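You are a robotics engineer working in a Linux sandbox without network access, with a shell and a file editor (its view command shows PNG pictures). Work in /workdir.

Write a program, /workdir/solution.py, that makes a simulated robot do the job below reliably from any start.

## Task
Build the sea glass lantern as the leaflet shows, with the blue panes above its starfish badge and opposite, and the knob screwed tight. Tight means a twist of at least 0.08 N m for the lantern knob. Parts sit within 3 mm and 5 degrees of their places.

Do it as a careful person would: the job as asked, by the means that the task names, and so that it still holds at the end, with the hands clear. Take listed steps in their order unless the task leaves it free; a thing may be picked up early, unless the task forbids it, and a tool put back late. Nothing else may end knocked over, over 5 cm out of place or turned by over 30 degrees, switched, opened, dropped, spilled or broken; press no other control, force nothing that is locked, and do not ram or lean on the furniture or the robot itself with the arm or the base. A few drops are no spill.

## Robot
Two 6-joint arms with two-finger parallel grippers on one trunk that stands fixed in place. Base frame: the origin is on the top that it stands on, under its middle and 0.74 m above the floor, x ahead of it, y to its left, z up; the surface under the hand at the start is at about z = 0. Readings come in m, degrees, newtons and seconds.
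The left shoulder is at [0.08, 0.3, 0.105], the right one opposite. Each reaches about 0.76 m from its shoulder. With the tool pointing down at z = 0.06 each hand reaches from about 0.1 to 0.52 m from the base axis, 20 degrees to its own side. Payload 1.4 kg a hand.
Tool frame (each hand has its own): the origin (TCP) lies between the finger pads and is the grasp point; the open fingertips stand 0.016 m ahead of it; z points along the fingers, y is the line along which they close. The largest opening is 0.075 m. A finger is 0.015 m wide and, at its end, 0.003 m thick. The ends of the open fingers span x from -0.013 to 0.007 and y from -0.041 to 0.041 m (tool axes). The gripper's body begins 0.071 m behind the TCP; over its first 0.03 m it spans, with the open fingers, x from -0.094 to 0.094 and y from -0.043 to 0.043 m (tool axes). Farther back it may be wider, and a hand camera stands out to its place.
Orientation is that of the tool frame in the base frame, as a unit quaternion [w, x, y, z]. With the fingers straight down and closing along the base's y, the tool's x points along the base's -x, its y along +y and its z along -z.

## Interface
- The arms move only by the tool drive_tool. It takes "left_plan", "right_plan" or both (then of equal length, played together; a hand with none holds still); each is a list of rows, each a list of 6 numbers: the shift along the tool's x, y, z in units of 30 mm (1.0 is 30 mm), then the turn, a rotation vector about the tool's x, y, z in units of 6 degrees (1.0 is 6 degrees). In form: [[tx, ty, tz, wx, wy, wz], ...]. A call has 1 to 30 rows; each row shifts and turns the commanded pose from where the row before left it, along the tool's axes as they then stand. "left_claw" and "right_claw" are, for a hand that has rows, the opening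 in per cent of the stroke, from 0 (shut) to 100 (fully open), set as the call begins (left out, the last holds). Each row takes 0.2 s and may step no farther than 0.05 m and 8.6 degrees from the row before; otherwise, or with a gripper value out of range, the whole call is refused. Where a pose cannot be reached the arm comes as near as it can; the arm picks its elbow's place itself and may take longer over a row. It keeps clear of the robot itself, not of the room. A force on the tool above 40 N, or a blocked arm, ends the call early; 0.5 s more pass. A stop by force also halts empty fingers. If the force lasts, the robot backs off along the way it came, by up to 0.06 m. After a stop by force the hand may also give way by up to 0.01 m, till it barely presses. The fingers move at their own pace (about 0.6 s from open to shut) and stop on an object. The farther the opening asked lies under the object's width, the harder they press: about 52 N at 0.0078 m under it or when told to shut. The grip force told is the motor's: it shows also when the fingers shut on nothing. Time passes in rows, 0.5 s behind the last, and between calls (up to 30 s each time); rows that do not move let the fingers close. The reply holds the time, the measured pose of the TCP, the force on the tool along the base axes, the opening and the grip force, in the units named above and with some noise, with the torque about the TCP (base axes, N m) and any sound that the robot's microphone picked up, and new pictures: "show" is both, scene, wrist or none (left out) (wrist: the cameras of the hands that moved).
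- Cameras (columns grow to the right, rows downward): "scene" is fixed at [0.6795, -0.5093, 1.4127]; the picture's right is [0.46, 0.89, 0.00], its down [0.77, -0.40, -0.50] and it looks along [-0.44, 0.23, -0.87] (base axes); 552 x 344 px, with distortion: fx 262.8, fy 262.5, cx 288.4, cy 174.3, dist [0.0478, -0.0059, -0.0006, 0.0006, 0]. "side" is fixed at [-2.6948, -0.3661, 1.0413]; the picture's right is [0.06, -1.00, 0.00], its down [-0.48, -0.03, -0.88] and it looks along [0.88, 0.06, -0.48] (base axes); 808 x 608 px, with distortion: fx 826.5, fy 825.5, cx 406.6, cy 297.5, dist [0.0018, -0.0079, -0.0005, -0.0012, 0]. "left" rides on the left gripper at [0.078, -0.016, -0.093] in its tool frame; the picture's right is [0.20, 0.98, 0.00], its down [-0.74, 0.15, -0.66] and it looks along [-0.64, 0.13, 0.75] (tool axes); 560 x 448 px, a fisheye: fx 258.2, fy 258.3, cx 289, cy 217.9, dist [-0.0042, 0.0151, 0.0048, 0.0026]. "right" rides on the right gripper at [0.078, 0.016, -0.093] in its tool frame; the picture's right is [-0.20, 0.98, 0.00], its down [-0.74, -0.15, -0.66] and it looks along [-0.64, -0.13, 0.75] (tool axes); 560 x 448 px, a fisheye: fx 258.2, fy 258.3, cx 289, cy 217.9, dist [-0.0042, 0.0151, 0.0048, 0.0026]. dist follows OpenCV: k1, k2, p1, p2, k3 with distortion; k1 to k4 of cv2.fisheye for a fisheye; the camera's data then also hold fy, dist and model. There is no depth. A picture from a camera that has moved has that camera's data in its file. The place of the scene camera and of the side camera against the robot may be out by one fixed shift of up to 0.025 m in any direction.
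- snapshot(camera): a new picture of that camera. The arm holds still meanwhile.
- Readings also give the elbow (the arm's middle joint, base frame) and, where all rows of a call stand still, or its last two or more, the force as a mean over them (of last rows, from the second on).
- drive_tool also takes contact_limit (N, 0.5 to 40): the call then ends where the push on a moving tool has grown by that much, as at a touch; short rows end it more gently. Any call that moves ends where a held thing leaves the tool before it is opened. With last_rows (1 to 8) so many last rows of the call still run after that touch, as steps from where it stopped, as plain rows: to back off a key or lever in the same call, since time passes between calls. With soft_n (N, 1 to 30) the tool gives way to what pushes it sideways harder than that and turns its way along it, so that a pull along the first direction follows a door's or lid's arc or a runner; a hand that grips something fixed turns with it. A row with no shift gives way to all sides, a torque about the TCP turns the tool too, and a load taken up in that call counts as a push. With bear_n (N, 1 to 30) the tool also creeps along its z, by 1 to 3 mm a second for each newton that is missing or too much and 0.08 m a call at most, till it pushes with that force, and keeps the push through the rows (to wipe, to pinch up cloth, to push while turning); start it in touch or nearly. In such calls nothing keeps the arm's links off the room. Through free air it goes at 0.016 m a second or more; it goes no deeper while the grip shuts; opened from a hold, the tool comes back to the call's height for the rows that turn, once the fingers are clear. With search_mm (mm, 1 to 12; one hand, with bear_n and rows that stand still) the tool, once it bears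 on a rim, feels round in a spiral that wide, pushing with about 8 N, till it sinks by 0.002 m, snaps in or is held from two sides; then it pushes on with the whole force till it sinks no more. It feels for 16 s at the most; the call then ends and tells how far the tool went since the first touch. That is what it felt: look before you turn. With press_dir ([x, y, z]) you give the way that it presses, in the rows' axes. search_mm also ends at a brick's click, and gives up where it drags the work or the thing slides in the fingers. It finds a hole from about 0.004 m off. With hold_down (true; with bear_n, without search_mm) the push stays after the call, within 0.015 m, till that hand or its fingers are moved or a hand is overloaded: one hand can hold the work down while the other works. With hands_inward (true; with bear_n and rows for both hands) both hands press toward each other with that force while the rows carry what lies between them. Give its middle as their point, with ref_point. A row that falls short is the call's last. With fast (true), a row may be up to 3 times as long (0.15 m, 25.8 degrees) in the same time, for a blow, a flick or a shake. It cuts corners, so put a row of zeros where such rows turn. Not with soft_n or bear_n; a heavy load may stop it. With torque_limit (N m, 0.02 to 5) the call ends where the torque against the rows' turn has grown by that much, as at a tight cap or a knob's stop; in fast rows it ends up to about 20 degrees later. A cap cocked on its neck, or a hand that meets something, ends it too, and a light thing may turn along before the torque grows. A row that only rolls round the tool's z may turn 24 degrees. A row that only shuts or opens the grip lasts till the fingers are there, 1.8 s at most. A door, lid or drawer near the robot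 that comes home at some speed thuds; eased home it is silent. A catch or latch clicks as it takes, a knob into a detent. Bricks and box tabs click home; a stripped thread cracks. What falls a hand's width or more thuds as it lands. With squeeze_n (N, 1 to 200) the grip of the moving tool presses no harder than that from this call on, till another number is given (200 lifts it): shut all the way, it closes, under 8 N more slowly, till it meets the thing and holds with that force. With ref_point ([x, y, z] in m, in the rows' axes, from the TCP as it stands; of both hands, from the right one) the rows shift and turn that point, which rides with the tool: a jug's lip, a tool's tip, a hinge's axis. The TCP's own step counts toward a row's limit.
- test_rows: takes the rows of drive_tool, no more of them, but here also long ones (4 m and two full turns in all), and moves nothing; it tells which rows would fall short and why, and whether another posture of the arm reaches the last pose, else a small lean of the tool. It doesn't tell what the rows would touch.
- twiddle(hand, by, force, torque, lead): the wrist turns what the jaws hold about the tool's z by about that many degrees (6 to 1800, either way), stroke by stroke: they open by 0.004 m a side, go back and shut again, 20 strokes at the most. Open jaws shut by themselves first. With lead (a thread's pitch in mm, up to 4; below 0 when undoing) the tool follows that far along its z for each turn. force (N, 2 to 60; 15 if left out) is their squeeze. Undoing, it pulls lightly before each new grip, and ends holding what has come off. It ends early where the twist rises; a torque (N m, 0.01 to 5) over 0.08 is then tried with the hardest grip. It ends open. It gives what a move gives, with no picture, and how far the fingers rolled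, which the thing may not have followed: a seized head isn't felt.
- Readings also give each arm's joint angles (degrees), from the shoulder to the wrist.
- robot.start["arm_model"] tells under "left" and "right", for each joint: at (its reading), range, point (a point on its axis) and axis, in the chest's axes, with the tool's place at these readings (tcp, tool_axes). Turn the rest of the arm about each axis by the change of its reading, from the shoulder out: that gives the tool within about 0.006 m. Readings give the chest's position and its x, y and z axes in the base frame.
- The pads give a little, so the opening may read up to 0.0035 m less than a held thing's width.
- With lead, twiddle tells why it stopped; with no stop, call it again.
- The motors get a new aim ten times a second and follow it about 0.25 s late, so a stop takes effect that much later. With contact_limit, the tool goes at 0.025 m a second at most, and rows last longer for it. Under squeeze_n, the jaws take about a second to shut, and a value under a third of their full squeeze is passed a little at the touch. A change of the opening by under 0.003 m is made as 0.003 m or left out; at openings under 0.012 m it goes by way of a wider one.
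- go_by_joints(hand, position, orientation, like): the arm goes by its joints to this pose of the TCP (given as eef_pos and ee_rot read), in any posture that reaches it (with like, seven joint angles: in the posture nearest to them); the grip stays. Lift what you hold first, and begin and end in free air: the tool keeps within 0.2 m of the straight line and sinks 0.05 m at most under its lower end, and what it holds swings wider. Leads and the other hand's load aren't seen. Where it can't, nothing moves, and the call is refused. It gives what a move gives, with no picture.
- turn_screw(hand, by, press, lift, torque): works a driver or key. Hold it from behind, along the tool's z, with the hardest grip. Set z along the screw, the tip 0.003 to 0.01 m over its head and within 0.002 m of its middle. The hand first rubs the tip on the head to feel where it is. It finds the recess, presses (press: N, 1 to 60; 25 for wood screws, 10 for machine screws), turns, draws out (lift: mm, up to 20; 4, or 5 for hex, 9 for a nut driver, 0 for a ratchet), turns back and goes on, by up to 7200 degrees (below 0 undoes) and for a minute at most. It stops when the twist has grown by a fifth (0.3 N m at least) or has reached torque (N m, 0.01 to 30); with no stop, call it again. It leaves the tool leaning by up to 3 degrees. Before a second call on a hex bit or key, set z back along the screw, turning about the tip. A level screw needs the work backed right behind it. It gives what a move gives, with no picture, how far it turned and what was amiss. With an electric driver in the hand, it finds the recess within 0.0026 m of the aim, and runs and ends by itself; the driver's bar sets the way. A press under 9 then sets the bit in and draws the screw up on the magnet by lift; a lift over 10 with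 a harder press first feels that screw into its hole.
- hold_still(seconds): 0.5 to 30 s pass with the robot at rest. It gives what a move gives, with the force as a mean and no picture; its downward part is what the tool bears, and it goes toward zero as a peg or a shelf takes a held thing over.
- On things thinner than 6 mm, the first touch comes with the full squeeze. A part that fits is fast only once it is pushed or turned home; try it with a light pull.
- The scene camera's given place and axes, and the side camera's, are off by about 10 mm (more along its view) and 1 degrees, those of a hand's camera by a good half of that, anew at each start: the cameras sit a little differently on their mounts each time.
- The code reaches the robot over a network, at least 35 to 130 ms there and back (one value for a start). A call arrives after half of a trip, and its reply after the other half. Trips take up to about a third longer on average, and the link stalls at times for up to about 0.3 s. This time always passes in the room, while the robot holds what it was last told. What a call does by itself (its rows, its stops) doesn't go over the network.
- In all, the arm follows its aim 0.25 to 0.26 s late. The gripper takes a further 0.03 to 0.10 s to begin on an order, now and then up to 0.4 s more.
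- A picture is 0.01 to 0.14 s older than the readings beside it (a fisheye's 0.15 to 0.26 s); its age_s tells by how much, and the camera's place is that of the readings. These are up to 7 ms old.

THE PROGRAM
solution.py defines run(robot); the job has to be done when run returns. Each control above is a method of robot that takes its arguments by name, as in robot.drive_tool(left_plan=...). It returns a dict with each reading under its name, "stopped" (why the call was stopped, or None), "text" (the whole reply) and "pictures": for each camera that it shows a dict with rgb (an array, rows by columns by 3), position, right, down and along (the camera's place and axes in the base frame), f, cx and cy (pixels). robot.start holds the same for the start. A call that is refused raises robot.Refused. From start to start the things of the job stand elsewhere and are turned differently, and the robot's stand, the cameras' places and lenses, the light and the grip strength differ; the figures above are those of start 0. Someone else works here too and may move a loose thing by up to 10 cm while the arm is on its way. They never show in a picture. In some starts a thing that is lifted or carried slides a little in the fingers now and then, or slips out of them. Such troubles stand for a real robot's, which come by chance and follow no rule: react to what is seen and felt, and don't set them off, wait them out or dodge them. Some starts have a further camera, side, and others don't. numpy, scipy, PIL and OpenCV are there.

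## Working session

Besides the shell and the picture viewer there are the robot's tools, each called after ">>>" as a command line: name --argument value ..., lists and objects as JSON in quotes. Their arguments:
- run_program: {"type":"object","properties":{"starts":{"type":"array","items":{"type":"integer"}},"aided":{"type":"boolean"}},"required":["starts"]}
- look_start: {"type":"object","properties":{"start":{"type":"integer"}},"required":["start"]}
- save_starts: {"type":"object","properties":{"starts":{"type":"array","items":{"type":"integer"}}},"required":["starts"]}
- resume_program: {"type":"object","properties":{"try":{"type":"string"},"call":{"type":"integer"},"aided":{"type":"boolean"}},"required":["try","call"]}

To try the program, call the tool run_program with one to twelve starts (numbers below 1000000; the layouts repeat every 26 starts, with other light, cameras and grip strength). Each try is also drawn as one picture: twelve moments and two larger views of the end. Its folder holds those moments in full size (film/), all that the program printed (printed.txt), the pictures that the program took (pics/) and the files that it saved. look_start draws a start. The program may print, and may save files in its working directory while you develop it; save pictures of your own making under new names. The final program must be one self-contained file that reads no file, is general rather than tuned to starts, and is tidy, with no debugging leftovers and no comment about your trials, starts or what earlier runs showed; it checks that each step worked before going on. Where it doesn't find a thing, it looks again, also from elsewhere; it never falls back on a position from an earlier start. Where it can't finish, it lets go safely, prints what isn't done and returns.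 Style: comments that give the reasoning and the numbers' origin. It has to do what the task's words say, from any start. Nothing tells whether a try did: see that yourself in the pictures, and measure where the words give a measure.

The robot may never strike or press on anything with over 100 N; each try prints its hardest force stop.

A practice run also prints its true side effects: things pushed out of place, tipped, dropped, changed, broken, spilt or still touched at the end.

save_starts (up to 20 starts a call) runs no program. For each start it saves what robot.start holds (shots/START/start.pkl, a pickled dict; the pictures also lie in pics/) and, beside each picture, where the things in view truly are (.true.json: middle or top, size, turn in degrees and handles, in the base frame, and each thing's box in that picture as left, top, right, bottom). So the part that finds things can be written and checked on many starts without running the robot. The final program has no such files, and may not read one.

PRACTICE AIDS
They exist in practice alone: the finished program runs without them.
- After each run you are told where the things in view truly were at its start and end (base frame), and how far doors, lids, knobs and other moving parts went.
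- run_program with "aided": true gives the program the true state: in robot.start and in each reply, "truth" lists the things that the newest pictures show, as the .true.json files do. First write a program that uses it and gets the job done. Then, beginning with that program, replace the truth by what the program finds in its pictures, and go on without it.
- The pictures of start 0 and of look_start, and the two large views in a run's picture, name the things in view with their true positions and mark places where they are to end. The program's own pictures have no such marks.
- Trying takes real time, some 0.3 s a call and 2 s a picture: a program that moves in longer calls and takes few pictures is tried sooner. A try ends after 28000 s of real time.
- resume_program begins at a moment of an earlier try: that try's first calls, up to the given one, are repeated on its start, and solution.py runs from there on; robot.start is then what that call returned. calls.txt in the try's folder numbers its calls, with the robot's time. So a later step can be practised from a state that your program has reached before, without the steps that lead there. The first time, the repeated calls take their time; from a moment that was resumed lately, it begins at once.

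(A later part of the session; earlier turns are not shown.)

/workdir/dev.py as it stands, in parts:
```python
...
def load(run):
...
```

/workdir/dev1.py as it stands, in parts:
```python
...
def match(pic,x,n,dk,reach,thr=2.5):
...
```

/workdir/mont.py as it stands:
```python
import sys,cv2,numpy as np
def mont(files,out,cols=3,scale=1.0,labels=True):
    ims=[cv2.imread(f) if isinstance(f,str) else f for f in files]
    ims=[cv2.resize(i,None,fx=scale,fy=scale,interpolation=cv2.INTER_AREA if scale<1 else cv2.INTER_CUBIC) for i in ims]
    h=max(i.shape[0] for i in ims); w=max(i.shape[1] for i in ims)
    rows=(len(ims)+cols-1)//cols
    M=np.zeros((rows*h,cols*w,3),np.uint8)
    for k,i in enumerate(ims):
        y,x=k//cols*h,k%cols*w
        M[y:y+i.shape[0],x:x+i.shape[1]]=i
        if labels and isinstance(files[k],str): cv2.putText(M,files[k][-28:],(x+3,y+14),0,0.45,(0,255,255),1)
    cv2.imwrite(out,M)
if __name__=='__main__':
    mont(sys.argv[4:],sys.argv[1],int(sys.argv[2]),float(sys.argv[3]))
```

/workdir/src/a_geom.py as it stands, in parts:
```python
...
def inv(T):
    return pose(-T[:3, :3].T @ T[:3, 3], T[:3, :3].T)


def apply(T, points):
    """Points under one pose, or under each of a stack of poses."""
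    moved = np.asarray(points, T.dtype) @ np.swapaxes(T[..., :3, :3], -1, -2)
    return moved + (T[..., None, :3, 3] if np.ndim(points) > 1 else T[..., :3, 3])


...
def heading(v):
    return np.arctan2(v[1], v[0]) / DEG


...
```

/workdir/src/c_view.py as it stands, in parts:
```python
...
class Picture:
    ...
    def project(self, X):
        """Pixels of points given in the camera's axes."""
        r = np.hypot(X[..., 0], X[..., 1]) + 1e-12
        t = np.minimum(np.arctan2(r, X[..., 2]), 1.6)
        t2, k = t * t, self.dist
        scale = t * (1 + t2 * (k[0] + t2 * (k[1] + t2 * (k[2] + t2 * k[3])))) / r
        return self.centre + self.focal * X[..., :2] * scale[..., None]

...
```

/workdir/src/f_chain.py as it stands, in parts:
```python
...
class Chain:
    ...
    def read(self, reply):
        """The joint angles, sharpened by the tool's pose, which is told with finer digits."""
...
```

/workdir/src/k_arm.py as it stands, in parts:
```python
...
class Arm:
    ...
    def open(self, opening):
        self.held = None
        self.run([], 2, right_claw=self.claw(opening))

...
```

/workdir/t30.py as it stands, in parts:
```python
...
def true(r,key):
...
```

```bash
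cd /workdir; cat src/k_arm.py; sed -n 1,189p src/d_parts.py | grep -n "def \|^[A-Z]" 
```

```text
# ----------------------------------------------------------------------------------------------
# Driving the right arm.
# ----------------------------------------------------------------------------------------------

class Trouble(Exception):
    """A step did not go as it should."""


class Arm:
    """The joints are springs with dry friction. Rows go on from the pose last commanded, so that
    pose is kept track of, and each joint's command is led by what friction and weight take off."""
    STIFFNESS = np.array([300, 380, 380, 16, 20, 11]) * DEG        # N m per degree (measured)

    def __init__(self, robot, world, planner):
        self.robot, self.world, self.planner = robot, world, planner
        self.chain, self.tool = world.chain, world.tool
        self.aim = self.tool.q.copy()       # the joint angles of the commanded pose
        self.lead = np.zeros(6)             # the part of them that is meant for friction
        self.lag = np.array([0.03, 0.12, 0.04, 0.6, 0.6, 0.6])     # degrees that friction takes
        self.droop = np.zeros(6)            # and that weight adds; both are learnt on the way
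        self.reply = robot.start
        self.held, self.grasp = None, 0.0   # the thing in the fingers, and their opening on it

    @property
    def opening(self):
        return self.reply["right_grip_width"]

    @property
    def load(self):
        return self.held and (self.held.shape, self.held.local)

    def take(self, reply):
        self.reply = reply
        self.world.note(reply)

    def send(self, rows, **options):
        try:
            self.take(self.robot.drive_tool(right_plan=np.round(rows, 5).tolist(), **options))
        except self.robot.Refused as refusal:
            self.relax()
            raise Trouble(f"a move was refused ({refusal})") from None
        debug_call(self, rows, options)
        stopped = self.reply["stopped"]
        # Friction and a light push leave a large joint under 2 degrees off its aim.
        if not stopped and np.abs(self.tool.q - self.aim)[:3].max() > 3.5:
            stopped = "the arm fell short of its aim"
        if stopped:
            self.relax()
            self.take(self.robot.hold_still(seconds=1))     # fingers that lost their load shut
            debug_call(self, [], {"hold": 1})
        if self.held and self.opening < self.grasp / 2:
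            thing, self.held = self.held, None
            self.world.lose(thing)
            raise Trouble(f"the {thing.name} slipped out of the fingers")
        if stopped:
            raise Trouble(stopped)

    def anchor(self):
        """Rows are relative, so the pose commanded drifts off the one kept track of, by some 2 mm
        in 50 calls. An absolute order sets it anew."""
        T, like = self.chain.links(self.aim)[0], np.array(self.reply["right_joint angles"])
        like[self.chain.used] = self.aim
        x, y, z, w = Rotation.from_matrix(T[:3, :3]).as_quat()
        with suppress(self.robot.Refused):
            self.take(self.robot.go_by_joints(hand="right", position=T[:3, 3].tolist(),
                                              orientation=[w, x, y, z], like=like.tolist()))
            debug_call(self, [], {"sync": 1})

    def relax(self):
        """Commands the pose at which the arm stands, so that it presses on nothing."""
        self.aim, self.lead = self.tool.q.copy(), np.zeros(6)
        self.anchor()

    def run(self, aims, rest=0, **options):
        """Commands these joint angles, one for each row, and then stands for some rows."""
        poses = self.chain.links(np.vstack([self.aim, *aims]))[0]
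        rows = [to_twist(inv(a) @ b) / np.repeat([30 * MM, 6 * DEG], 3)
                for a, b in zip(poses, poses[1:])] + [np.zeros(6)] * rest
        for first in range(0, len(rows), 30):
            if len(aims):
                self.aim = aims[min(first + 30, len(aims)) - 1]
            last = first + 30 >= len(rows)
            self.send(rows[first:first + 30],
                      **{k: v for k, v in options.items() if last or k != "show"})

    def follow(self, route, pace=35 * MM, rest=1, touching=False, wait=0, **options):
        """Goes along straight lines in joint space, by this much for each row."""
        aims, at = [self.aim] * (1 + wait), self.tool.q
        for goal in route:
            move, at = goal - at, goal
            self.lead = np.where(np.abs(move) > 0.1, self.lag * np.sign(move),
                                 self.lead.clip(-0.6 * self.lag, 0.6 * self.lag))
            ends = aims[-1], goal + self.lead - self.droop
            way = self.chain.links(np.linspace(*ends, 9))[0]
            steps = np.array([to_twist(inv(a) @ b) for a, b in zip(way, way[1:])])
            count = 8 * max(np.linalg.norm(steps[:, :3], axis=1).max() / pace,
                            np.linalg.norm(steps[:, 3:], axis=1).max() / min(7.5 * DEG, pace / 0.2))
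            aims += list(np.linspace(*ends, int(max(count, np.abs(move).max() / 10)) + 2)[1:])
        self.run(aims[1:], rest, **options)
        if not touching:
            miss = (np.abs(move) > 0.5) * (self.tool.q - at).clip(-0.3, 0.3)
            debug_trail(self, move, pace)
            self.droop += 0.25 * miss
            self.lag[3:] = (self.lag - 0.08 * miss * np.sign(move))[3:].clip(0.2, 1)

    def straight(self, goals, step=10 * MM):
        """The joint angles along straight lines through poses of the tool."""
        start, poses = self.tool.pose(), []
        for goal in np.reshape(goals, (-1, 4, 4)):
            twist = to_twist(inv(start) @ goal)
            count = int(max(np.linalg.norm(twist[:3]) / step, np.linalg.norm(twist[3:]) / (4 * DEG)))
            poses += [blend(start, goal, (k + 1) / (count + 1)) for k in range(count + 1)]
            start = goal
        route = [self.tool.q]
        for T in poses:
            route.append(self.planner.nearest(T, route[-1]))
            miss = to_twist(inv(T) @ self.tool.pose_at(route[-1]))
            if np.linalg.norm(miss[:3]) > 2 * MM or np.linalg.norm(miss[3:]) > 6 * DEG:
                raise Trouble("the arm cannot go straight there")
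        return route[1:]

    def slide(self, goals, pace=12 * MM, **options):
        self.follow(self.straight(goals, pace), 1.2 * pace, **options)

    def nudge(self, point, step, rest=3, **options):
        """Shifts a point that rides on the tool with the three large joints alone, which follow
        to 0.5 mm, while friction holds the wrist."""
        q = self.tool.q
        move = np.linalg.solve(self.planner.lever(q, apply(inv(self.tool.pose()), point))[1], step)
        lead = np.r_[np.where(np.abs(move) > 0.05, self.lag[:3] * np.sign(move), self.lead[:3]), 0, 0, 0]
        goal = np.r_[self.aim[:3] + move + (lead - self.lead)[:3], (q - self.droop)[3:]]
        self.lead = lead
        count = int(np.linalg.norm(step) / (2 * MM)) + 1
        self.run(np.linspace(self.aim, goal, count + 1)[1:], rest, **options)

    def strain(self, q, force):
        """By how many degrees the joints give way when the tool pushes with a force."""
        J = self.chain.jacobian(q + self.tool.bend(q), self.tool.mount)[1]
        return J[:3].T @ force / DEG / self.STIFFNESS

    def travel(self, goal, opening=None, **options):
        """Goes to joint angles by a free way; empty fingers take the opening on the way."""
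        self.anchor()
        wide = max(self.opening, opening or 0)
        for margin in (20 * MM, 10 * MM):
            route = self.planner.path(self.tool.q, goal, wide, self.load, margin)
            if route is not None:
                break
        else:
            raise Trouble("no free way")
        if opening is not None:
            options["right_claw"] = self.claw(opening)
        self.follow(route, **options)

    def claw(self, opening):
        return float(np.clip(100 * opening / STROKE, 0, 100))

    def open(self, opening):
        self.held = None
        self.run([], 2, right_claw=self.claw(opening))

    def shut(self, squeeze):
        self.run([], 6, right_claw=0, squeeze_n=squeeze)

    def look(self, *doubted):
        """Learns from the picture of the last call, or from a new one."""
        if "right" not in (self.reply.get("pictures") or {}):
            self.run([], 2, show="wrist")
        shot = self.world.shot(self.reply)
        self.world.observe(shot, doubted)
        debug_look(self, shot)
        return shot
8:STROKE = 75 * MM    # the fingers' largest opening
9:PITCH = 48          # of the posts, from the lantern's middle
10:DECK = 32           # the base's top
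11:CAP = 51            # the top of the roof's cap, on which the knob comes to sit
12:BOARD = 8           # the boards' thickness
13:SLOTS = (-84, -28, 28, 84)
14:POST_RACKS = [((75, 114), (-104, 104), 24)]
15:PANE_RACKS = [((-105, -45), (y - 6, y + 6), 22) for y in SLOTS]
16:POST_SEATS = [shift(96 * MM, y * MM, BOARD * MM) for y in SLOTS]
17:PANE_SEATS = [shift(-74.5 * MM, y * MM, BOARD * MM) for y in SLOTS]
20:def base_shape():
40:def board_shape(racks, load=None, seats=()):
53:def post_shape():
70:def pane_shape(colour):
85:def frame_shape():
99:def roof_shape():
117:def holder_shape():
129:def candle_shape():
141:def knob_shape():
157:def leaflet_shape(w=210, d=150, h=265):
169:def hand_shape(opening):
173:        def at(x, y, z):
```

```bash
cd /workdir; for f in runs/02[2-9]_*/log.txt; do n=$(grep -c "slipped out" $f); if [ $n -gt 0 ]; then echo "$f: $(grep -h 'slipped out' $f | sort | uniq -c | tr '\n' ' ') => $(grep -h '^DONE\|^GAVE UP' $f | cut -c1-100)"; fi; done; ls -d runs/02[2-9]_* | wc -l; sed -n 20,189p src/d_parts.py
```

```text
runs/025_start143/log.txt:       1 TROUBLE the top frame slipped out of the fingers  => DONE
runs/025_start155/log.txt:       2 TROUBLE the top frame slipped out of the fingers  => DONE
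runs/026_start139/log.txt:       1 TROUBLE the post slipped out of the fingers  => 
runs/028_start20/log.txt:       1 TROUBLE the blue pane slipped out of the fingers       1 TROUBLE the candle holder slipped out of the fingers  => GAVE UP blue pane: the hand finds no way to take the blue pane to its place 
runs/028_start21/log.txt:       1 TROUBLE the roof slipped out of the fingers  => DONE
runs/029_start156/log.txt:       1 TROUBLE the knob slipped out of the fingers  => GAVE UP knob: the hand finds no way to take the knob to its place 
runs/029_start157/log.txt:       1 TROUBLE the candle holder slipped out of the fingers       1 TROUBLE the post slipped out of the fingers  => GAVE UP post: the post is not where it was 
runs/029_start169/log.txt:       1 TROUBLE the top frame slipped out of the fingers  => DONE
69
def base_shape():
    s = Shape("slate")
    s.block((-75, 75), (-75, 75), (0, 13))
    s.paint = "pale"
    s.block((-68, 68), (-68, 68), (13, DECK))
    s.paint = "brass"
    s.tube(26, 28.7, (DECK, 38))
    s.square(75, 13, 20)
    s.square(75, 0, 10)
    s.square(68, DECK, 24)
    s.square(68, 13, 14, dark=-1)
    for x, y in CORNERS:
        s.square(9.15, DECK, 4, (x * PITCH, y * PITCH), dark=1)
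    s.circle(26, 38, 24)
    s.circle(28.7, 38, 24)
    s.circle(26, DECK, 24, dark=-1)
    s.circle(28.7, DECK, 24, dark=1)
    return s.finish()


def board_shape(racks, load=None, seats=()):
    s = Shape("wood", 360, rough=4)
    s.block((-130, 130), (-120, 120), (0, BOARD))
    s.rectangle((-130, 130), (-120, 120), BOARD)
    s.rectangle((-130, 130), (-120, 120), 0)
    for x, y, top in racks:
        s.block(x, y, (BOARD, top))
        s.rectangle(x, y, top)
    for seat in seats:
        s.include(load, seat)
    return s.finish()


def post_shape():
    s = Shape("cream", 90, (0, 90))
    s.block((-9, 9), (-9, 9), (0, 112.4))
    s.drum((4, 112.4), (4, 116), (1.5, 122.5))
    s.uprights(9, (0, 112.4), 16)
    for k in range(4):
        out, side = rot(EZ * k * np.pi / 2)[:, :2].T
        s.edge(9 * out - 9 * side, 9 * out + 9 * side, 4)
        s.edge(9 * out - 2.2 * side + 18.4 * EZ, 9 * out + 2.2 * side + 18.4 * EZ, 2, dark=EZ)
        for e in (-1, 1):
            groove = 9 * out + 2.2 * e * side
            s.edge(groove + 18 * EZ, groove + 104 * EZ, 12, dark=-e * side)
            s.edge(9 * out + 4 * e * side + 112.4 * EZ, 9 * (out + e * side) + 112.4 * EZ, 2)
    s.mantle((4, 112.4), (4, 117), 3)
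    return s.finish()


def pane_shape(colour):
    s = Shape(colour, 180, (0, 90), rough=2)
    s.glossy = True
    s.block((-42.5, 42.5), (-2, 2), (0, 94))
    for y in (-2, 2):
        for z in (0, 94):
            s.edge((-42.5, y, z), (42.5, y, z), 14)
        for x in (-42.5, 42.5):
            s.edge((x, y, 0), (x, y, 94), 14)
    # The hand's camera sees a held pane edge on, and then only its corners tell where it ends.
    for x, z in ((-42.5, 0), (42.5, 0), (-42.5, 94), (42.5, 94)):
        s.edge((x, -2, z), (x, 2, z), 3)
    return s.finish()


def frame_shape():
    s = Shape()
    for e in (-1, 1):
        s.block((-60, 60), (36 * e, 60 * e), (0, 10))
        s.block((36 * e, 60 * e), (-36, 36), (0, 10))
    for z in (0, 10):
        s.square(60, z, 18)
        s.square(36, z, 12)
    s.uprights(60, (0, 10), 2)
    for x, y in CORNERS:
        s.square(4.6, 10, 2, (x * PITCH, y * PITCH), dark=1)
    return s.finish()


def roof_shape():
    s = Shape("teal")
    s.solid([(x * r, y * r, z) for x, y in CORNERS for r, z in ((64, 8), (64, 11), (19.1, 31.6))])
    s.block((-35, 35), (-35, 35), (0, 8))
    s.block((-17.9, 17.9), (-17.9, 17.9), (31.6, CAP))
    s.paint = "brass"
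    s.drum((2.7, CAP), (2.7, 59.5), (1.5, 61))
    s.square(64, 11, 20)
    s.square(17.9, CAP, 8)
    s.square(17.9, 31.6, 8)
    s.uprights(17.9, (31.6, CAP), 4)
    for x, y in CORNERS:
        s.edge((64 * x, 64 * y, 11), (19.1 * x, 19.1 * y, 31.6), 10)
    s.mantle((2.7, CAP), (2.7, 59.5), 4)
    s.shoulder(1.5, 61, 12)
    return s.finish()


def holder_shape():
    s = Shape("brass", 0, (0, 90, 180))
    s.tube(20.3, 25, (0, 22))
    s.drum((25, 0), (25, 3))
    s.circle(25, 22, 40)
    s.circle(20.3, 22, 32)
    s.circle(25, 0, 32)
    s.circle(20.3, 3, 24)
    s.mantle((25, 0), (25, 22), 6)
    return s.finish()


def candle_shape():
    s = Shape("cream", 0, (0, 90))
    s.drum((19, 0), (19, 41))
    s.paint = "flame"
    s.drum((2, 41), (4, 48), (1, 58))
    s.circle(19, 41, 32)
    s.circle(19, 0, 32)
    s.mantle((19, 0), (19, 41), 10)
    s.shoulder(4, 47.5, 12)
    return s.finish()


def knob_shape():
    s = Shape("brass", 0, (0, 92, 146, 180))
    collar, body = [(10.85, 0), (10.85, 9.85)], [(13.75, 12), (13.75, 25.4), (5.9, 30.55)]
    s.drum(*collar)
    s.paint = "pale"
    s.drum((11, 9.85), *body)
    s.circle(*collar[0], 32)
    s.circle(11, 9.85, 32, dark=-1)
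    for rim in body:
        s.shoulder(*rim, 28)
    s.mantle(*collar, 4)
    s.mantle(*body[:2], 5)
    s.mantle(*body[1:], 3)
    return s.finish()


def leaflet_shape(w=210, d=150, h=265):
    """The sheet leans back from its lower edge, on a stand."""
    s = Shape("pale", 360, rough=25)
    s.solid([(x, y, z) for x in (-w, w) for y, z in ((0, 0), (d, h), (193, 0))])
    s.edge((-w, 0, 0), (w, 0, 0), 30)
    s.edge((-w, d, h), (w, d, h), 20)
    for x in (-w, w):
        s.edge((x, 0, 0), (x, d, h), 24)
    return s.finish()


@lru_cache(None)
def hand_shape(opening):
    """Fingers and gripper body in the tool's axes; the opening in mm."""
    s = Shape()
    for side in (-1, 1):
        def at(x, y, z):
            return x, side * (y + opening / 2), z
        tip, kink, knee = at(6.6, 2.85, 15.8), at(6.6, 7.63, -11.2), at(6.6, 23.07, -48.3)
        front, root = at(6.6, -0.73, 15.8), at(6.6, 3.9, -60)
        back, heel = at(-3.75, -0.73, 15.8), at(-48.7, 2.4, -32)
        waist = [kink, at(6.6, 0.9, -11.2), at(-29.1, 1, -11.2)]
        s.solid([tip, front, back, at(-3.75, 2.85, 15.8)] + waist)
        s.solid(waist + [knee, heel, root, at(6.6, 23, -63), at(-48.7, 20, -63), at(-48.7, 4, -63)])
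        s.solid([heel] + [at(x, y, z) for x in (-48.7, -100) for y in (4, 20) for z in (-45, -63)])
        s.edge(tip, kink, 8, dark=-side * EY)
        s.edge(kink, knee, 12, dark=-side * EY)
        s.edge(tip, front, 2, dark=-EZ)
        s.edge(back, heel, 12, dark=EX)
        s.edge(front, root, 14)
    s.block((-100, 7), (-47, 47), (-90, -62))
    s.block((-71, -17), (-27, 27), (-190, -90))
    return s.finish()
```

```bash
cd /workdir; grep -n "CHECKPOINT\|TROUBLE\|refind\|choose\|heard\|GAVE" runs/029_start156/log.txt | cut -c1-170 | tail -42; ls runs/029_start156 | grep -v "^L"
```

```text
224:choose post cost 9.2 tilt 56 height 111 x -5 goal 1 [ 0.    0.    1.    0.39 -0.11  0.01]
273:CHECKPOINT 4 call 90
274:choose post cost 6.1 tilt 46 height 72 x -4 goal 1 [ 0.    0.    1.    0.39 -0.25  0.01]
276:choose post cost 6.1 tilt 46 height 72 x -4 goal 1 [ 0.    0.    1.    0.39 -0.25  0.01]
353:CHECKPOINT 5 call 124
355:choose post cost 5.3 tilt 34 height 73 x -3 goal 1 [ 0.   -0.    1.    0.32 -0.18  0.01]
392:CHECKPOINT 6 call 141
393:choose blue pane cost 7.2 tilt 55 height 85 x -5 goal 1 [ 0.   -0.    1.    0.42 -0.15  0.03]
395:choose blue pane cost 7.2 tilt 55 height 85 x -5 goal 1 [ 0.   -0.    1.    0.42 -0.15  0.03]
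467:CHECKPOINT 7 call 175
469:choose blue pane cost 2.5 tilt 30 height 72 x -3 goal 1 [ 0.   -0.    1.    0.35 -0.21  0.03]
517:CHECKPOINT 8 call 198
518:choose green pane cost 1.1 tilt 25 height 87 x -3 goal 1 [ 0.   -0.    1.    0.42 -0.21  0.03]
520:choose green pane cost 1.1 tilt 25 height 87 x -3 goal 1 [ 0.   -0.    1.    0.42 -0.21  0.03]
569:CHECKPOINT 9 call 221
571:choose green pane cost 0.9 tilt 20 height 87 x -2 goal 1 [ 0.   -0.    1.    0.35 -0.15  0.03]
616:CHECKPOINT 10 call 242
618:choose top frame cost 4.1 tilt -20 height 21 x 2 goal 1 [ 0.   -0.    1.    0.39 -0.18  0.13]
653:CHECKPOINT 11 call 258
655:choose roof cost 1.9 tilt 25 height 53 x -3 goal 1 [ 0.   -0.    1.    0.39 -0.18  0.13]
695:CHECKPOINT 12 call 277
717:refind knob moved 2.3 tilt 90
718:choose knob cost 5.9 tilt 65 height 22 x -5 goal 1 [ 0.   -0.    1.    0.39 -0.18  0.19]
733:  #291 t657 rows 28  F [ 0. -0.  0.] w 0.0/0 dq [-15.4  11.1 -13.4  11.8  -5.1   4.6] heard: thud | stopped in row 23 (right hand): the held thing left the tool; the 
736:TROUBLE the knob slipped out of the fingers
766:refind knob moved 83.1 tilt 0
767:choose knob cost 0.8 tilt 30 height 26 x -3 goal 1 [ 0.   -0.    1.    0.39 -0.18  0.19]
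771:TROUBLE no room for the fingers at the knob
802:refind knob moved 0.0 tilt 15
803:choose knob cost 2.5 tilt 45 height 25 x -4 goal 1 [ 0.   -0.    1.    0.39 -0.19  0.19]
807:TROUBLE the knob is not where it was
838:refind knob moved 181.2 tilt 54
839:TROUBLE the hand finds no way to take the knob to its place
868:refind knob moved 47.9 tilt 117
869:TROUBLE the hand finds no way to take the knob to its place
899:refind knob moved 3.0 tilt 132
900:TROUBLE the hand finds no way to take the knob to its place
930:refind knob moved 0.1 tilt 135
931:TROUBLE the hand finds no way to take the knob to its place
960:refind knob moved 0.1 tilt 135
961:TROUBLE the hand finds no way to take the knob to its place
962:GAVE UP knob: the hand finds no way to take the knob to its place 
calls.txt
ck_1.pkl
ck_10.pkl
ck_11.pkl
ck_12.pkl
ck_2.pkl
ck_3.pkl
ck_4.pkl
ck_5.pkl
ck_6.pkl
ck_7.pkl
ck_8.pkl
ck_9.pkl
film
film.png
log.txt
pics
printed.txt
solution.py
state.txt
trail.txt
wide.txt
```

```bash
cd /workdir; sed -n 733,840p runs/029_start156/log.txt | grep -v "^  #" | cut -c1-60,150-260 | awk '!/seed/ || $NF>0.9' ; python - <<'E'
import re
L=open('/workdir/runs/029_start156/log.txt').read().split('\n')
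print([re.match(r'\s+L(\d+)',l).group(1)+':'+(re.findall(r'knob \S+',l)or[''])[0] for l in L[733:900] if re.match(r'\s+L\d+',l)])
E
```

```text
TROUBLE the knob slipped out of the fingers
   L117  base 0.90(1.3) leafl 0.94 roof 0.89 frame 0.61 post
   L118  base 0.84 leafl 0.67 roof 0.78 board 0.93 board 0.9
   L119  leafl 0.95 roof 0.91(1.2) board 0.99(1.1)
   L120  leafl 0.96 roof 0.82 board 1.00
  seed [ 0.5  -0.22  0.02] tilt 104 colour 0.05 match 0.75 w
  seed [ 0.48 -0.22  0.03] tilt 173 colour 0.04 match 0.75 w
  seed [ 0.48 -0.22  0.03] tilt 161 colour 0.04 match 0.76 w
  seed [ 0.5  -0.21  0.01] tilt 90 colour 0.04 match 0.55 wo
  seed [ 0.5  -0.21  0.02] tilt 133 colour 0.04 match 0.51 w
  seed [ 0.49 -0.22  0.02] tilt 94 colour 0.04 match 0.69 wo
  seed [ 0.42 -0.25  0.21] tilt 8 colour 0.30 match 0.33 wor
  seed [ 0.39 -0.18  0.19] tilt 0 colour 0.30 match 0.65 wor
  seed [ 0.5  -0.22  0.02] tilt 99 colour 0.05 match 0.68 wo
  seed [ 0.5  -0.21  0.01] tilt 89 colour 0.04 match 0.72 wo
  seed [ 0.49 -0.22  0.02] tilt 131 colour 0.04 match 0.52 w
  seed [ 0.48 -0.22  0.03] tilt 173 colour 0.04 match 0.75 w
  seed [ 0.48 -0.22  0.03] tilt 161 colour 0.04 match 0.76 w
  seed [ 0.42 -0.25  0.21] tilt 8 colour 0.30 match 0.33 wor
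  seed [ 0.39 -0.18  0.19] tilt 0 colour 0.30 match 0.65 wor
refind knob moved 83.1 tilt 0
choose knob cost 0.8 tilt 30 height 26 x -3 goal 1 [ 0.   -0
   L121  leafl 0.99 roof 0.89 board 0.88 board 0.99 knob 0.7
TROUBLE no room for the fingers at the knob
   L122  base 0.88(1.1) leafl 0.94(1.0) roof 0.85 post 0.83 
   L123  base 0.83 leafl 0.71 roof 0.80 board 0.95 board 0.9
   L124  base 0.92 leafl 0.98 roof 0.90 board 0.90 post 0.90
   L125  leafl 0.98 roof 0.87 board 0.87 board 1.00 post 1.0
  seed [ 0.42 -0.3   0.01] tilt 77 colour 0.17 match 0.94 wo
  seed [ 0.43 -0.27  0.01] tilt 84 colour 0.16 match 1.00 wo
  seed [ 0.41 -0.28 -0.  ] tilt 24 colour 0.15 match 0.99 wo
  seed [ 0.42 -0.27  0.02] tilt 113 colour 0.14 match 1.00 w
  seed [ 0.41 -0.28  0.03] tilt 157 colour 0.14 match 0.96 w
  seed [ 0.42 -0.27  0.02] tilt 93 colour 0.13 match 1.00 wo
  seed [ 0.37 -0.17  0.18] tilt 15 colour 0.30 match 0.56 wo
  seed [ 0.39 -0.19  0.19] tilt 0 colour 0.30 match 0.48 wor
  seed [ 0.38 -0.24  0.04] tilt 75 colour 0.26 match 0.77 wo
  seed [ 0.41 -0.27  0.02] tilt 95 colour 0.26 match 1.00 wo
  seed [ 0.37 -0.23  0.04] tilt 81 colour 0.25 match 0.66 wo
  seed [ 0.4  -0.26  0.01] tilt 74 colour 0.25 match 0.00 wo
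  seed [ 0.38 -0.24  0.05] tilt 94 colour 0.24 match 0.73 wo
  seed [ 0.38 -0.27  0.05] tilt 76 colour 0.23 match 0.65 wo
  seed [ 0.37 -0.17  0.18] tilt 15 colour 0.30 match 0.56 wo
  seed [ 0.39 -0.19  0.19] tilt 0 colour 0.30 match 0.48 wor
refind knob moved 0.0 tilt 15
choose knob cost 2.5 tilt 45 height 25 x -4 goal 1 [ 0.   -0
   L126  base 0.77(1.3) leafl 0.96 roof 0.90(1.2) board 0.86
TROUBLE the knob is not where it was
   L127  base 0.86(1.1) leafl 0.94 roof 0.86 post 0.82 post 
   L128  base 0.90(1.6) leafl 0.60 roof 0.78 board 0.95 boar
   L129  base 0.84 leafl 1.00 roof 0.86 board 0.95 post 0.90
   L130  leafl 0.98 roof 0.91 board 0.81 board 1.00 post 1.0
  seed [ 0.43 -0.3   0.01] tilt 83 colour 0.21 match 0.96 wo
  seed [ 0.42 -0.27  0.02] tilt 119 colour 0.19 match 0.99 w
  seed [ 0.41 -0.28  0.04] tilt 76 colour 0.18 match 0.96 wo
  seed [ 0.41 -0.28 -0.  ] tilt 23 colour 0.17 match 0.91 wo
  seed [ 0.41 -0.27  0.02] tilt 103 colour 0.15 match 1.00 w
  seed [ 0.39 -0.27  0.03] tilt 11 colour 0.14 match 0.89 wo
  seed [ 0.37 -0.17  0.18] tilt 17 colour 0.30 match 0.55 wo
  seed [ 0.39 -0.18  0.19] tilt 0 colour 0.30 match 0.48 wor
  seed [ 0.38 -0.27  0.03] tilt 54 colour 0.28 match 0.83 wo
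  seed [ 0.41 -0.26  0.01] tilt 90 colour 0.28 match 1.00 wo
  seed [ 0.39 -0.26  0.04] tilt 99 colour 0.26 match 0.82 wo
  seed [ 0.37 -0.23  0.05] tilt 97 colour 0.25 match 0.71 wo
  seed [ 0.38 -0.26  0.04] tilt 36 colour 0.24 match 0.83 wo
  seed [ 0.37 -0.23  0.04] tilt 88 colour 0.23 match 0.60 wo
  seed [ 0.37 -0.17  0.18] tilt 17 colour 0.30 match 0.55 wo
  seed [ 0.39 -0.18  0.19] tilt 0 colour 0.30 match 0.48 wor
refind knob moved 181.2 tilt 54
TROUBLE the hand finds no way to take the knob to its place
['117:', '118:', '119:', '120:', '121:knob 0.73(16.8)', '122:knob 0.28(3.0)', '123:knob 0.56(2.8)', '124:knob 0.52(3.2)', '125:knob 0.37', '126:knob 0.31(2.2)', '127:knob 0.17(3.0)', '128:knob 0.60(2.7)', '129:knob 0.55', '130:knob 0.29', '131:knob 0.72(4.3)', '132:', '133:knob 0.66(3.1)', '134:knob 0.39(2.1)', '135:', '136:knob 0.81', '137:knob 0.79(1.2)', '138:knob 0.83']
```

```bash
cd /workdir; r=runs/029_start156; python mont.py v/a.png 3 0.55 $r/L117.jpg $r/L118.jpg $r/L119.jpg $r/L122.jpg $r/L124.jpg $r/L125.jpg; python - <<'E'
from dev import *
X=np.array([[0.429,-0.273,0.014]])
for k in range(117,150):
    d=pickle.load(open('runs/029_start156/L%03d.pkl'%k,'rb'))
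    P=Picture(d['data']);x=apply(inv(d['camera']),X);px=P.project(x)[0]
    print(k,px.round(0),'dist %.2f'%np.linalg.norm(x),[T[:3,3] for n,T in d['things'] if n=='knob'])
print([(n,T[:3,3],round(heading(T[:3,0]))) for n,T in d['things'] if 'board' in n or n=='base'])
E
sed -n 733,900p runs/029_start156/log.txt | grep seed | sed -n '17,32p'
```

```text
117 [268. 138.] dist 0.35 []
118 [201.  32.] dist 0.24 []
119 [244. -36.] dist 0.35 []
120 [240. -46.] dist 0.34 []
121 [173. -15.] dist 0.30 [array([ 0.371, -0.166,  0.187])]
122 [268. 137.] dist 0.34 [array([ 0.371, -0.166,  0.187])]
123 [206.  34.] dist 0.24 [array([ 0.373, -0.167,  0.185])]
124 [204.  57.] dist 0.38 [array([ 0.373, -0.167,  0.185])]
125 [151. -15.] dist 0.33 [array([ 0.373, -0.167,  0.185])]
126 [217.  80.] dist 0.36 [array([ 0.376, -0.17 ,  0.184])]
127 [267. 137.] dist 0.34 [array([ 0.376, -0.17 ,  0.184])]
128 [207.  33.] dist 0.24 [array([ 0.374, -0.17 ,  0.185])]
129 [205.  57.] dist 0.38 [array([ 0.373, -0.17 ,  0.185])]
130 [152. -13.] dist 0.33 [array([ 0.373, -0.17 ,  0.185])]
131 [192.  86.] dist 0.28 [array([ 0.388, -0.271,  0.028])]
132 [266. 137.] dist 0.34 [array([ 0.388, -0.271,  0.027])]
133 [254. 115.] dist 0.27 [array([ 0.387, -0.271,  0.03 ])]
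134 [226. 109.] dist 0.22 [array([ 0.387, -0.271,  0.03 ])]
135 [266. 138.] dist 0.34 [array([ 0.428, -0.29 ,  0.027])]
136 [205.  33.] dist 0.24 [array([ 0.428, -0.29 ,  0.027])]
137 [299.  80.] dist 0.23 [array([ 0.427, -0.291,  0.026])]
138 [277. 115.] dist 0.20 [array([ 0.428, -0.29 ,  0.026])]
139 [264. 136.] dist 0.34 [array([ 0.427, -0.292,  0.027])]
140 [206.  33.] dist 0.24 [array([ 0.427, -0.291,  0.027])]
141 [295.  82.] dist 0.23 [array([ 0.427, -0.291,  0.027])]
142 [276. 118.] dist 0.20 [array([ 0.427, -0.291,  0.027])]
143 [265. 136.] dist 0.34 [array([ 0.427, -0.292,  0.027])]
144 [205.  33.] dist 0.24 [array([ 0.427, -0.291,  0.027])]
145 [296.  81.] dist 0.23 [array([ 0.427, -0.291,  0.027])]
146 [278. 117.] dist 0.20 [array([ 0.427, -0.291,  0.027])]
147 [399. 157.] dist 0.34 [array([ 0.427, -0.292,  0.027])]
  seed [ 0.43 -0.27  0.01] tilt 84 colour 0.16 match 1.00 worth 0.94
  seed [ 0.41 -0.28 -0.  ] tilt 24 colour 0.15 match 0.99 worth 0.51
  seed [ 0.42 -0.27  0.02] tilt 113 colour 0.14 match 1.00 worth 0.74
  seed [ 0.41 -0.28  0.03] tilt 157 colour 0.14 match 0.96 worth 0.63
  seed [ 0.42 -0.27  0.02] tilt 93 colour 0.13 match 1.00 worth 0.59
  seed [ 0.37 -0.17  0.18] tilt 15 colour 0.30 match 0.56 worth 1.23
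  seed [ 0.39 -0.19  0.19] tilt 0 colour 0.30 match 0.48 worth 0.67
  seed [ 0.38 -0.24  0.04] tilt 75 colour 0.26 match 0.77 worth 1.00
  seed [ 0.41 -0.27  0.02] tilt 95 colour 0.26 match 1.00 worth 1.02
  seed [ 0.37 -0.23  0.04] tilt 81 colour 0.25 match 0.66 worth 0.73
  seed [ 0.4  -0.26  0.01] tilt 74 colour 0.25 match 0.00 worth 0.00
  seed [ 0.38 -0.24  0.05] tilt 94 colour 0.24 match 0.73 worth 0.85
  seed [ 0.38 -0.27  0.05] tilt 76 colour 0.23 match 0.65 worth 0.63
  seed [ 0.37 -0.17  0.18] tilt 15 colour 0.30 match 0.56 worth 1.23
  seed [ 0.39 -0.19  0.19] tilt 0 colour 0.30 match 0.48 worth 0.67
  seed [ 0.43 -0.3   0.01] tilt 83 colour 0.21 match 0.96 worth 0.93Traceback (most recent call last):
  File "<stdin>", line 4, in <module>
FileNotFoundError: [Errno 2] No such file or directory: 'runs/029_start156/L148.pkl'
```

View /workdir/v/a.png

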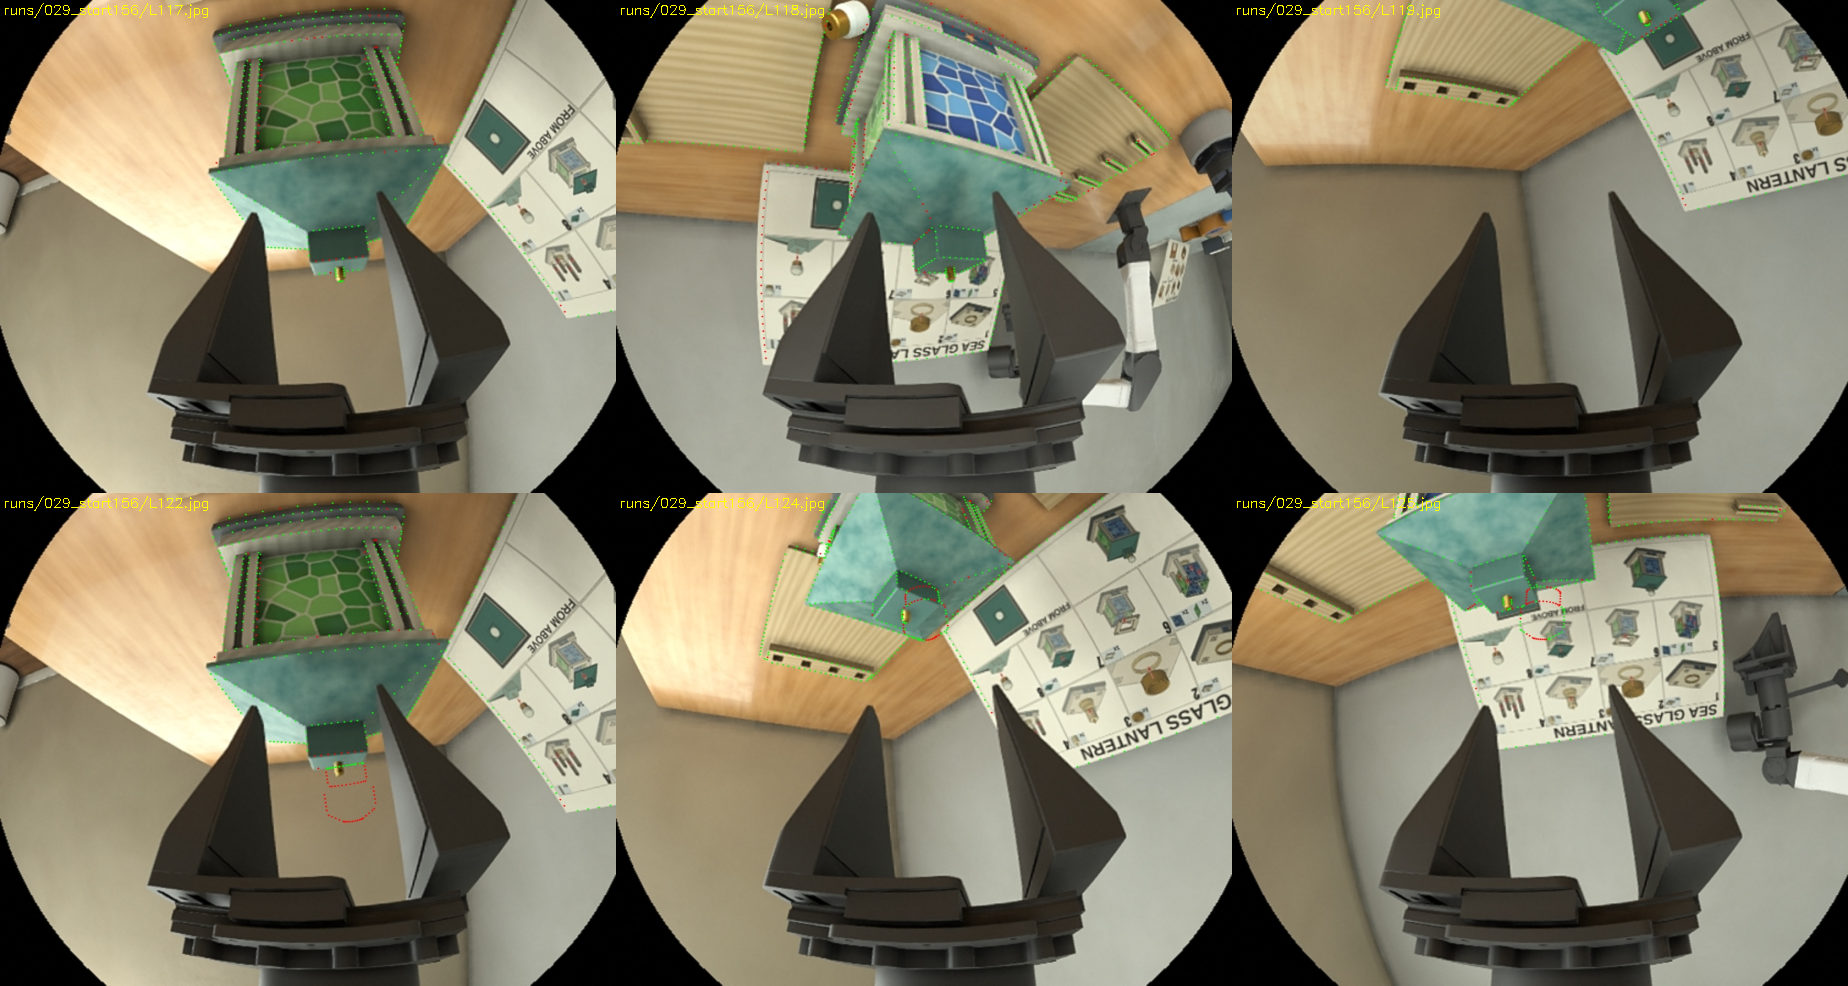

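```bash
cd /workdir; for f in runs/025_start143 runs/025_start155 runs/026_start139 runs/028_start20 runs/028_start21 runs/029_start15[67] runs/029_start169; do echo $f; grep -B7 "slipped out" $f/log.txt | grep "rows [1-9]\|slipped" | cut -c1-60,90-150; grep -A60 "slipped out" $f/log.txt | grep -m2 "^refind [^b]"; done; grep -n -A90 "blue pane slipped" runs/028_start20/log.txt | grep "   L" | cut -c1-16 | tr '\n' ' '
```

```text
runs/025_start143
  #292 t630 rows 6  F [ 0. -0. -3.] w 22.9/52 dq [ 0.2  0.5 
  #294 t634 rows 14  F [-0. -1. -1.] w 0.0/41 dq [22.4 -5.7 in row 7 (right hand): the held thing left the tool; the comm
TROUBLE the top frame slipped out of the fingers
refind top frame moved 184.7 tilt 1
runs/025_start155
  #249 t560 rows 7  F [ 0.  0. -2.] w 23.0/51 dq [ 0.1 -0.1 
  #251 t563 rows 27  F [ 0. -0. -2.] w 0.0/39 dq [ 27.2  16.opped in row 4 (right hand): the held thing left the tool; th
TROUBLE the top frame slipped out of the fingers
  #267 t597 rows 6  F [-0.  1.  1.] w 44.2/0 dq [ 0.1 -0.4  
  #268 t599 rows 6 right_c=0 squeeze=50 F [-0.  0.  1.] w 23 -0.2  0.2] 
  #269 t601 rows 7  F [ 0.  0. -2.] w 0.0/35 dq [-0.   0.3  n row 7 (right hand): the held thing left the tool; the comma
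TROUBLE the top frame slipped out of the fingers
refind top frame moved 107.7 tilt 0
refind top frame moved 16.2 tilt 3
runs/026_start139
  #55 t128 rows 7  F [-8.  0. -2.] w 17.3/59 dq [-0.1 -0.7  
  #57 t133 rows 16  F [ 2. -1.  1.] w 0.0/46 dq [ 0.4  0.2 -n row 15 (right hand): the held thing left the tool; the comm
TROUBLE the post slipped out of the fingers
refind post moved 77.0 tilt 96
runs/028_start20
  #24 t80 rows 6  F [ 1. -0. -3.] w 49.0/21 dq [ 0.1  0.   0
  #26 t85 rows 27  F [-0.  1. -0.] w 15.1/0 dq [ 19.9 -22.3 ped in row 9 (right hand): the held thing left the tool; the 
TROUBLE the candle holder slipped out of the fingers
  #200 t453 rows 8  F [-0. -0. -2.] w 3.2/33 dq [ 0.1  0.2  
  #202 t460 rows 30  F [-1.  1. -1.] w 0.0/41 dq [ 10.1 -33.ard: thud | stopped in row 15 (right hand): the held thing le
TROUBLE the blue pane slipped out of the fingers
refind candle holder moved 73.8 tilt 12
runs/028_start21
  #272 t614 rows 6  F [-7.  1. -3.] w 35.7/37 dq [-0.1  0.2 
  #274 t618 rows 16  F [1. 0. 0.] w 0.0/24 dq [-17.   27.5 -ed in row 5 (right hand): the held thing left the tool; the c
TROUBLE the roof slipped out of the fingers
refind roof moved 117.9 tilt 2
runs/029_start156
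  #289 t650 rows 7  F [ 0. -0. -3.] w 26.9/20 dq [-0.1  0.3 
  #291 t657 rows 28  F [ 0. -0.  0.] w 0.0/0 dq [-15.4  11.1rd: thud | stopped in row 23 (right hand): the held thing lef
TROUBLE the knob slipped out of the fingers
refind knob moved 83.1 tilt 0
runs/029_start157
  #23 t75 rows 6  F [ 1. -0. -2.] w 49.0/26 dq [ 0.   0.1  0
  #25 t78 rows 14  F [-0.  0.  0.] w 11.3/0 dq [ 29.2 -24.9 ped in row 4 (right hand): the held thing left the tool; the 
TROUBLE the candle holder slipped out of the fingers
  #130 t304 rows 7  F [-8.  1. -2.] w 17.4/54 dq [ 0.2 -0.3 
  #132 t310 rows 21  F [-0. -1. -1.] w 0.0/36 dq [ -8.9   2.ard: thud | stopped in row 14 (right hand): the held thing le
TROUBLE the post slipped out of the fingers
refind candle holder moved 100.5 tilt 3
runs/029_start169
  #229 t527 rows 7  F [-0.  0. -3.] w 22.8/52 dq [ 0.1  0.1 
  #231 t531 rows 29  F [ 0.  1. -2.] w 0.0/40 dq [ 24.9  15.opped in row 6 (right hand): the held thing left the tool; th
TROUBLE the top frame slipped out of the fingers
refind top frame moved 136.7 tilt 1
533-   L75  base 536-   L76  base 539-   L77  base 542-   L78  base 561-   L79  base 564-   L80  base 567-   L81  base 570-   L82  base 573-   L83  base 576-   L84  base 591-   L85  base 594-   L86  base 617-   L87  base 
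```

```bash
cd /workdir; r=runs/028_start20; python mont.py v/a.png 3 0.5 $r/L075.jpg $r/L076.jpg $r/L080.jpg $r/L081.jpg $r/L082.jpg $r/L086.jpg; grep -A130 "blue pane slipped" $r/log.txt | grep "^refind\|^TROUBLE"; python - <<'E'
import json,glob
for f in glob.glob('/workdir/shots/0/pics/*scene.true.json'):
    d=json.load(open(f));print(d.keys())
    for t in d['things']: print({k:v for k,v in t.items() if k!='box'})
E
```

```text
TROUBLE the blue pane slipped out of the fingers
refind blue pane moved 266.2 tilt 96
TROUBLE the hand finds no way to take the blue pane to its place
refind blue pane moved 2.2 tilt 90
TROUBLE the hand finds no way to take the blue pane to its place
dict_keys(['time_s', 'things'])
{'name': 'lantern post', 'centre': [0.587, -0.454, 0.069], 'size': [0.018, 0.018, 0.122], 'yaw': -45.0, 'tilt': 0, 'foot_top_z': [0.008, 0.131]}
{'name': 'lantern post', 'centre': [0.626, -0.414, 0.069], 'size': [0.018, 0.018, 0.122], 'yaw': -45.0, 'tilt': 0, 'foot_top_z': [0.008, 0.131]}
{'name': 'lantern post', 'centre': [0.666, -0.375, 0.069], 'size': [0.018, 0.018, 0.122], 'yaw': -45.0, 'tilt': 0, 'foot_top_z': [0.008, 0.131]}
{'name': 'lantern post', 'centre': [0.706, -0.335, 0.069], 'size': [0.018, 0.018, 0.122], 'yaw': -45.0, 'tilt': 0, 'foot_top_z': [0.008, 0.131]}
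{'name': 'blue mosaic pane', 'centre': [0.253, 0.117, 0.055], 'size': [0.085, 0.004, 0.094], 'yaw': -45.0, 'tilt': 0, 'foot_top_z': [0.008, 0.102]}
{'name': 'green mosaic pane', 'centre': [0.134, -0.001, 0.055], 'size': [0.085, 0.004, 0.094], 'yaw': -45.0, 'tilt': 0, 'foot_top_z': [0.008, 0.102]}
{'name': 'green mosaic pane', 'centre': [0.214, 0.078, 0.055], 'size': [0.085, 0.004, 0.094], 'yaw': -45.0, 'tilt': 0, 'foot_top_z': [0.008, 0.102]}
{'name': 'blue mosaic pane', 'centre': [0.174, 0.038, 0.055], 'size': [0.085, 0.004, 0.094], 'yaw': -45.0, 'tilt': 0, 'foot_top_z': [0.008, 0.102]}
{'name': 'brass candle holder', 'centre': [0.209, -0.063, 0.019], 'size': [0.05, 0.05, 0.022], 'yaw': -45.0, 'tilt': 0, 'foot_top_z': [0.008, 0.03]}
{'name': 'battery candle', 'centre': [0.26, -0.115, 0.037], 'size': [0.038, 0.038, 0.058], 'yaw': -45.0, 'tilt': 0, 'foot_top_z': [0.008, 0.066]}
{'name': 'lantern top frame', 'centre': [0.319, -0.004, 0.013], 'size': [0.12, 0.12, 0.01], 'yaw': -45.0, 'tilt': 0, 'foot_top_z': [0.008, 0.018]}
{'name': 'lantern roof', 'centre': [0.576, -0.265, 0.039], 'size': [0.128, 0.128, 0.061], 'yaw': -45.0, 'tilt': 0, 'foot_top_z': [0.008, 0.069]}
{'name': 'lantern knob', 'centre': [0.415, -0.378, 0.014], 'size': [0.028, 0.028, 0.031], 'yaw': -37.0, 'tilt': 93, 'foot_top_z': [-0.004, 0.032]}
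{'name': 'lantern base', 'centre': [0.398, -0.175, 0.019], 'size': [0.15, 0.15, 0.038], 'yaw': -45.0, 'tilt': 0, 'foot_top_z': [0.0, 0.038]}
{'name': 'lantern post board', 'centre': [0.578, -0.327, 0.012], 'size': [0.26, 0.24, 0.024], 'yaw': -45.0, 'tilt': 0, 'foot_top_z': [0.0, 0.024]}
{'name': 'lantern pane board', 'centre': [0.246, 0.006, 0.011], 'size': [0.26, 0.24, 0.022], 'yaw': -45.0, 'tilt': 0, 'foot_top_z': [0.0, 0.022]}
```

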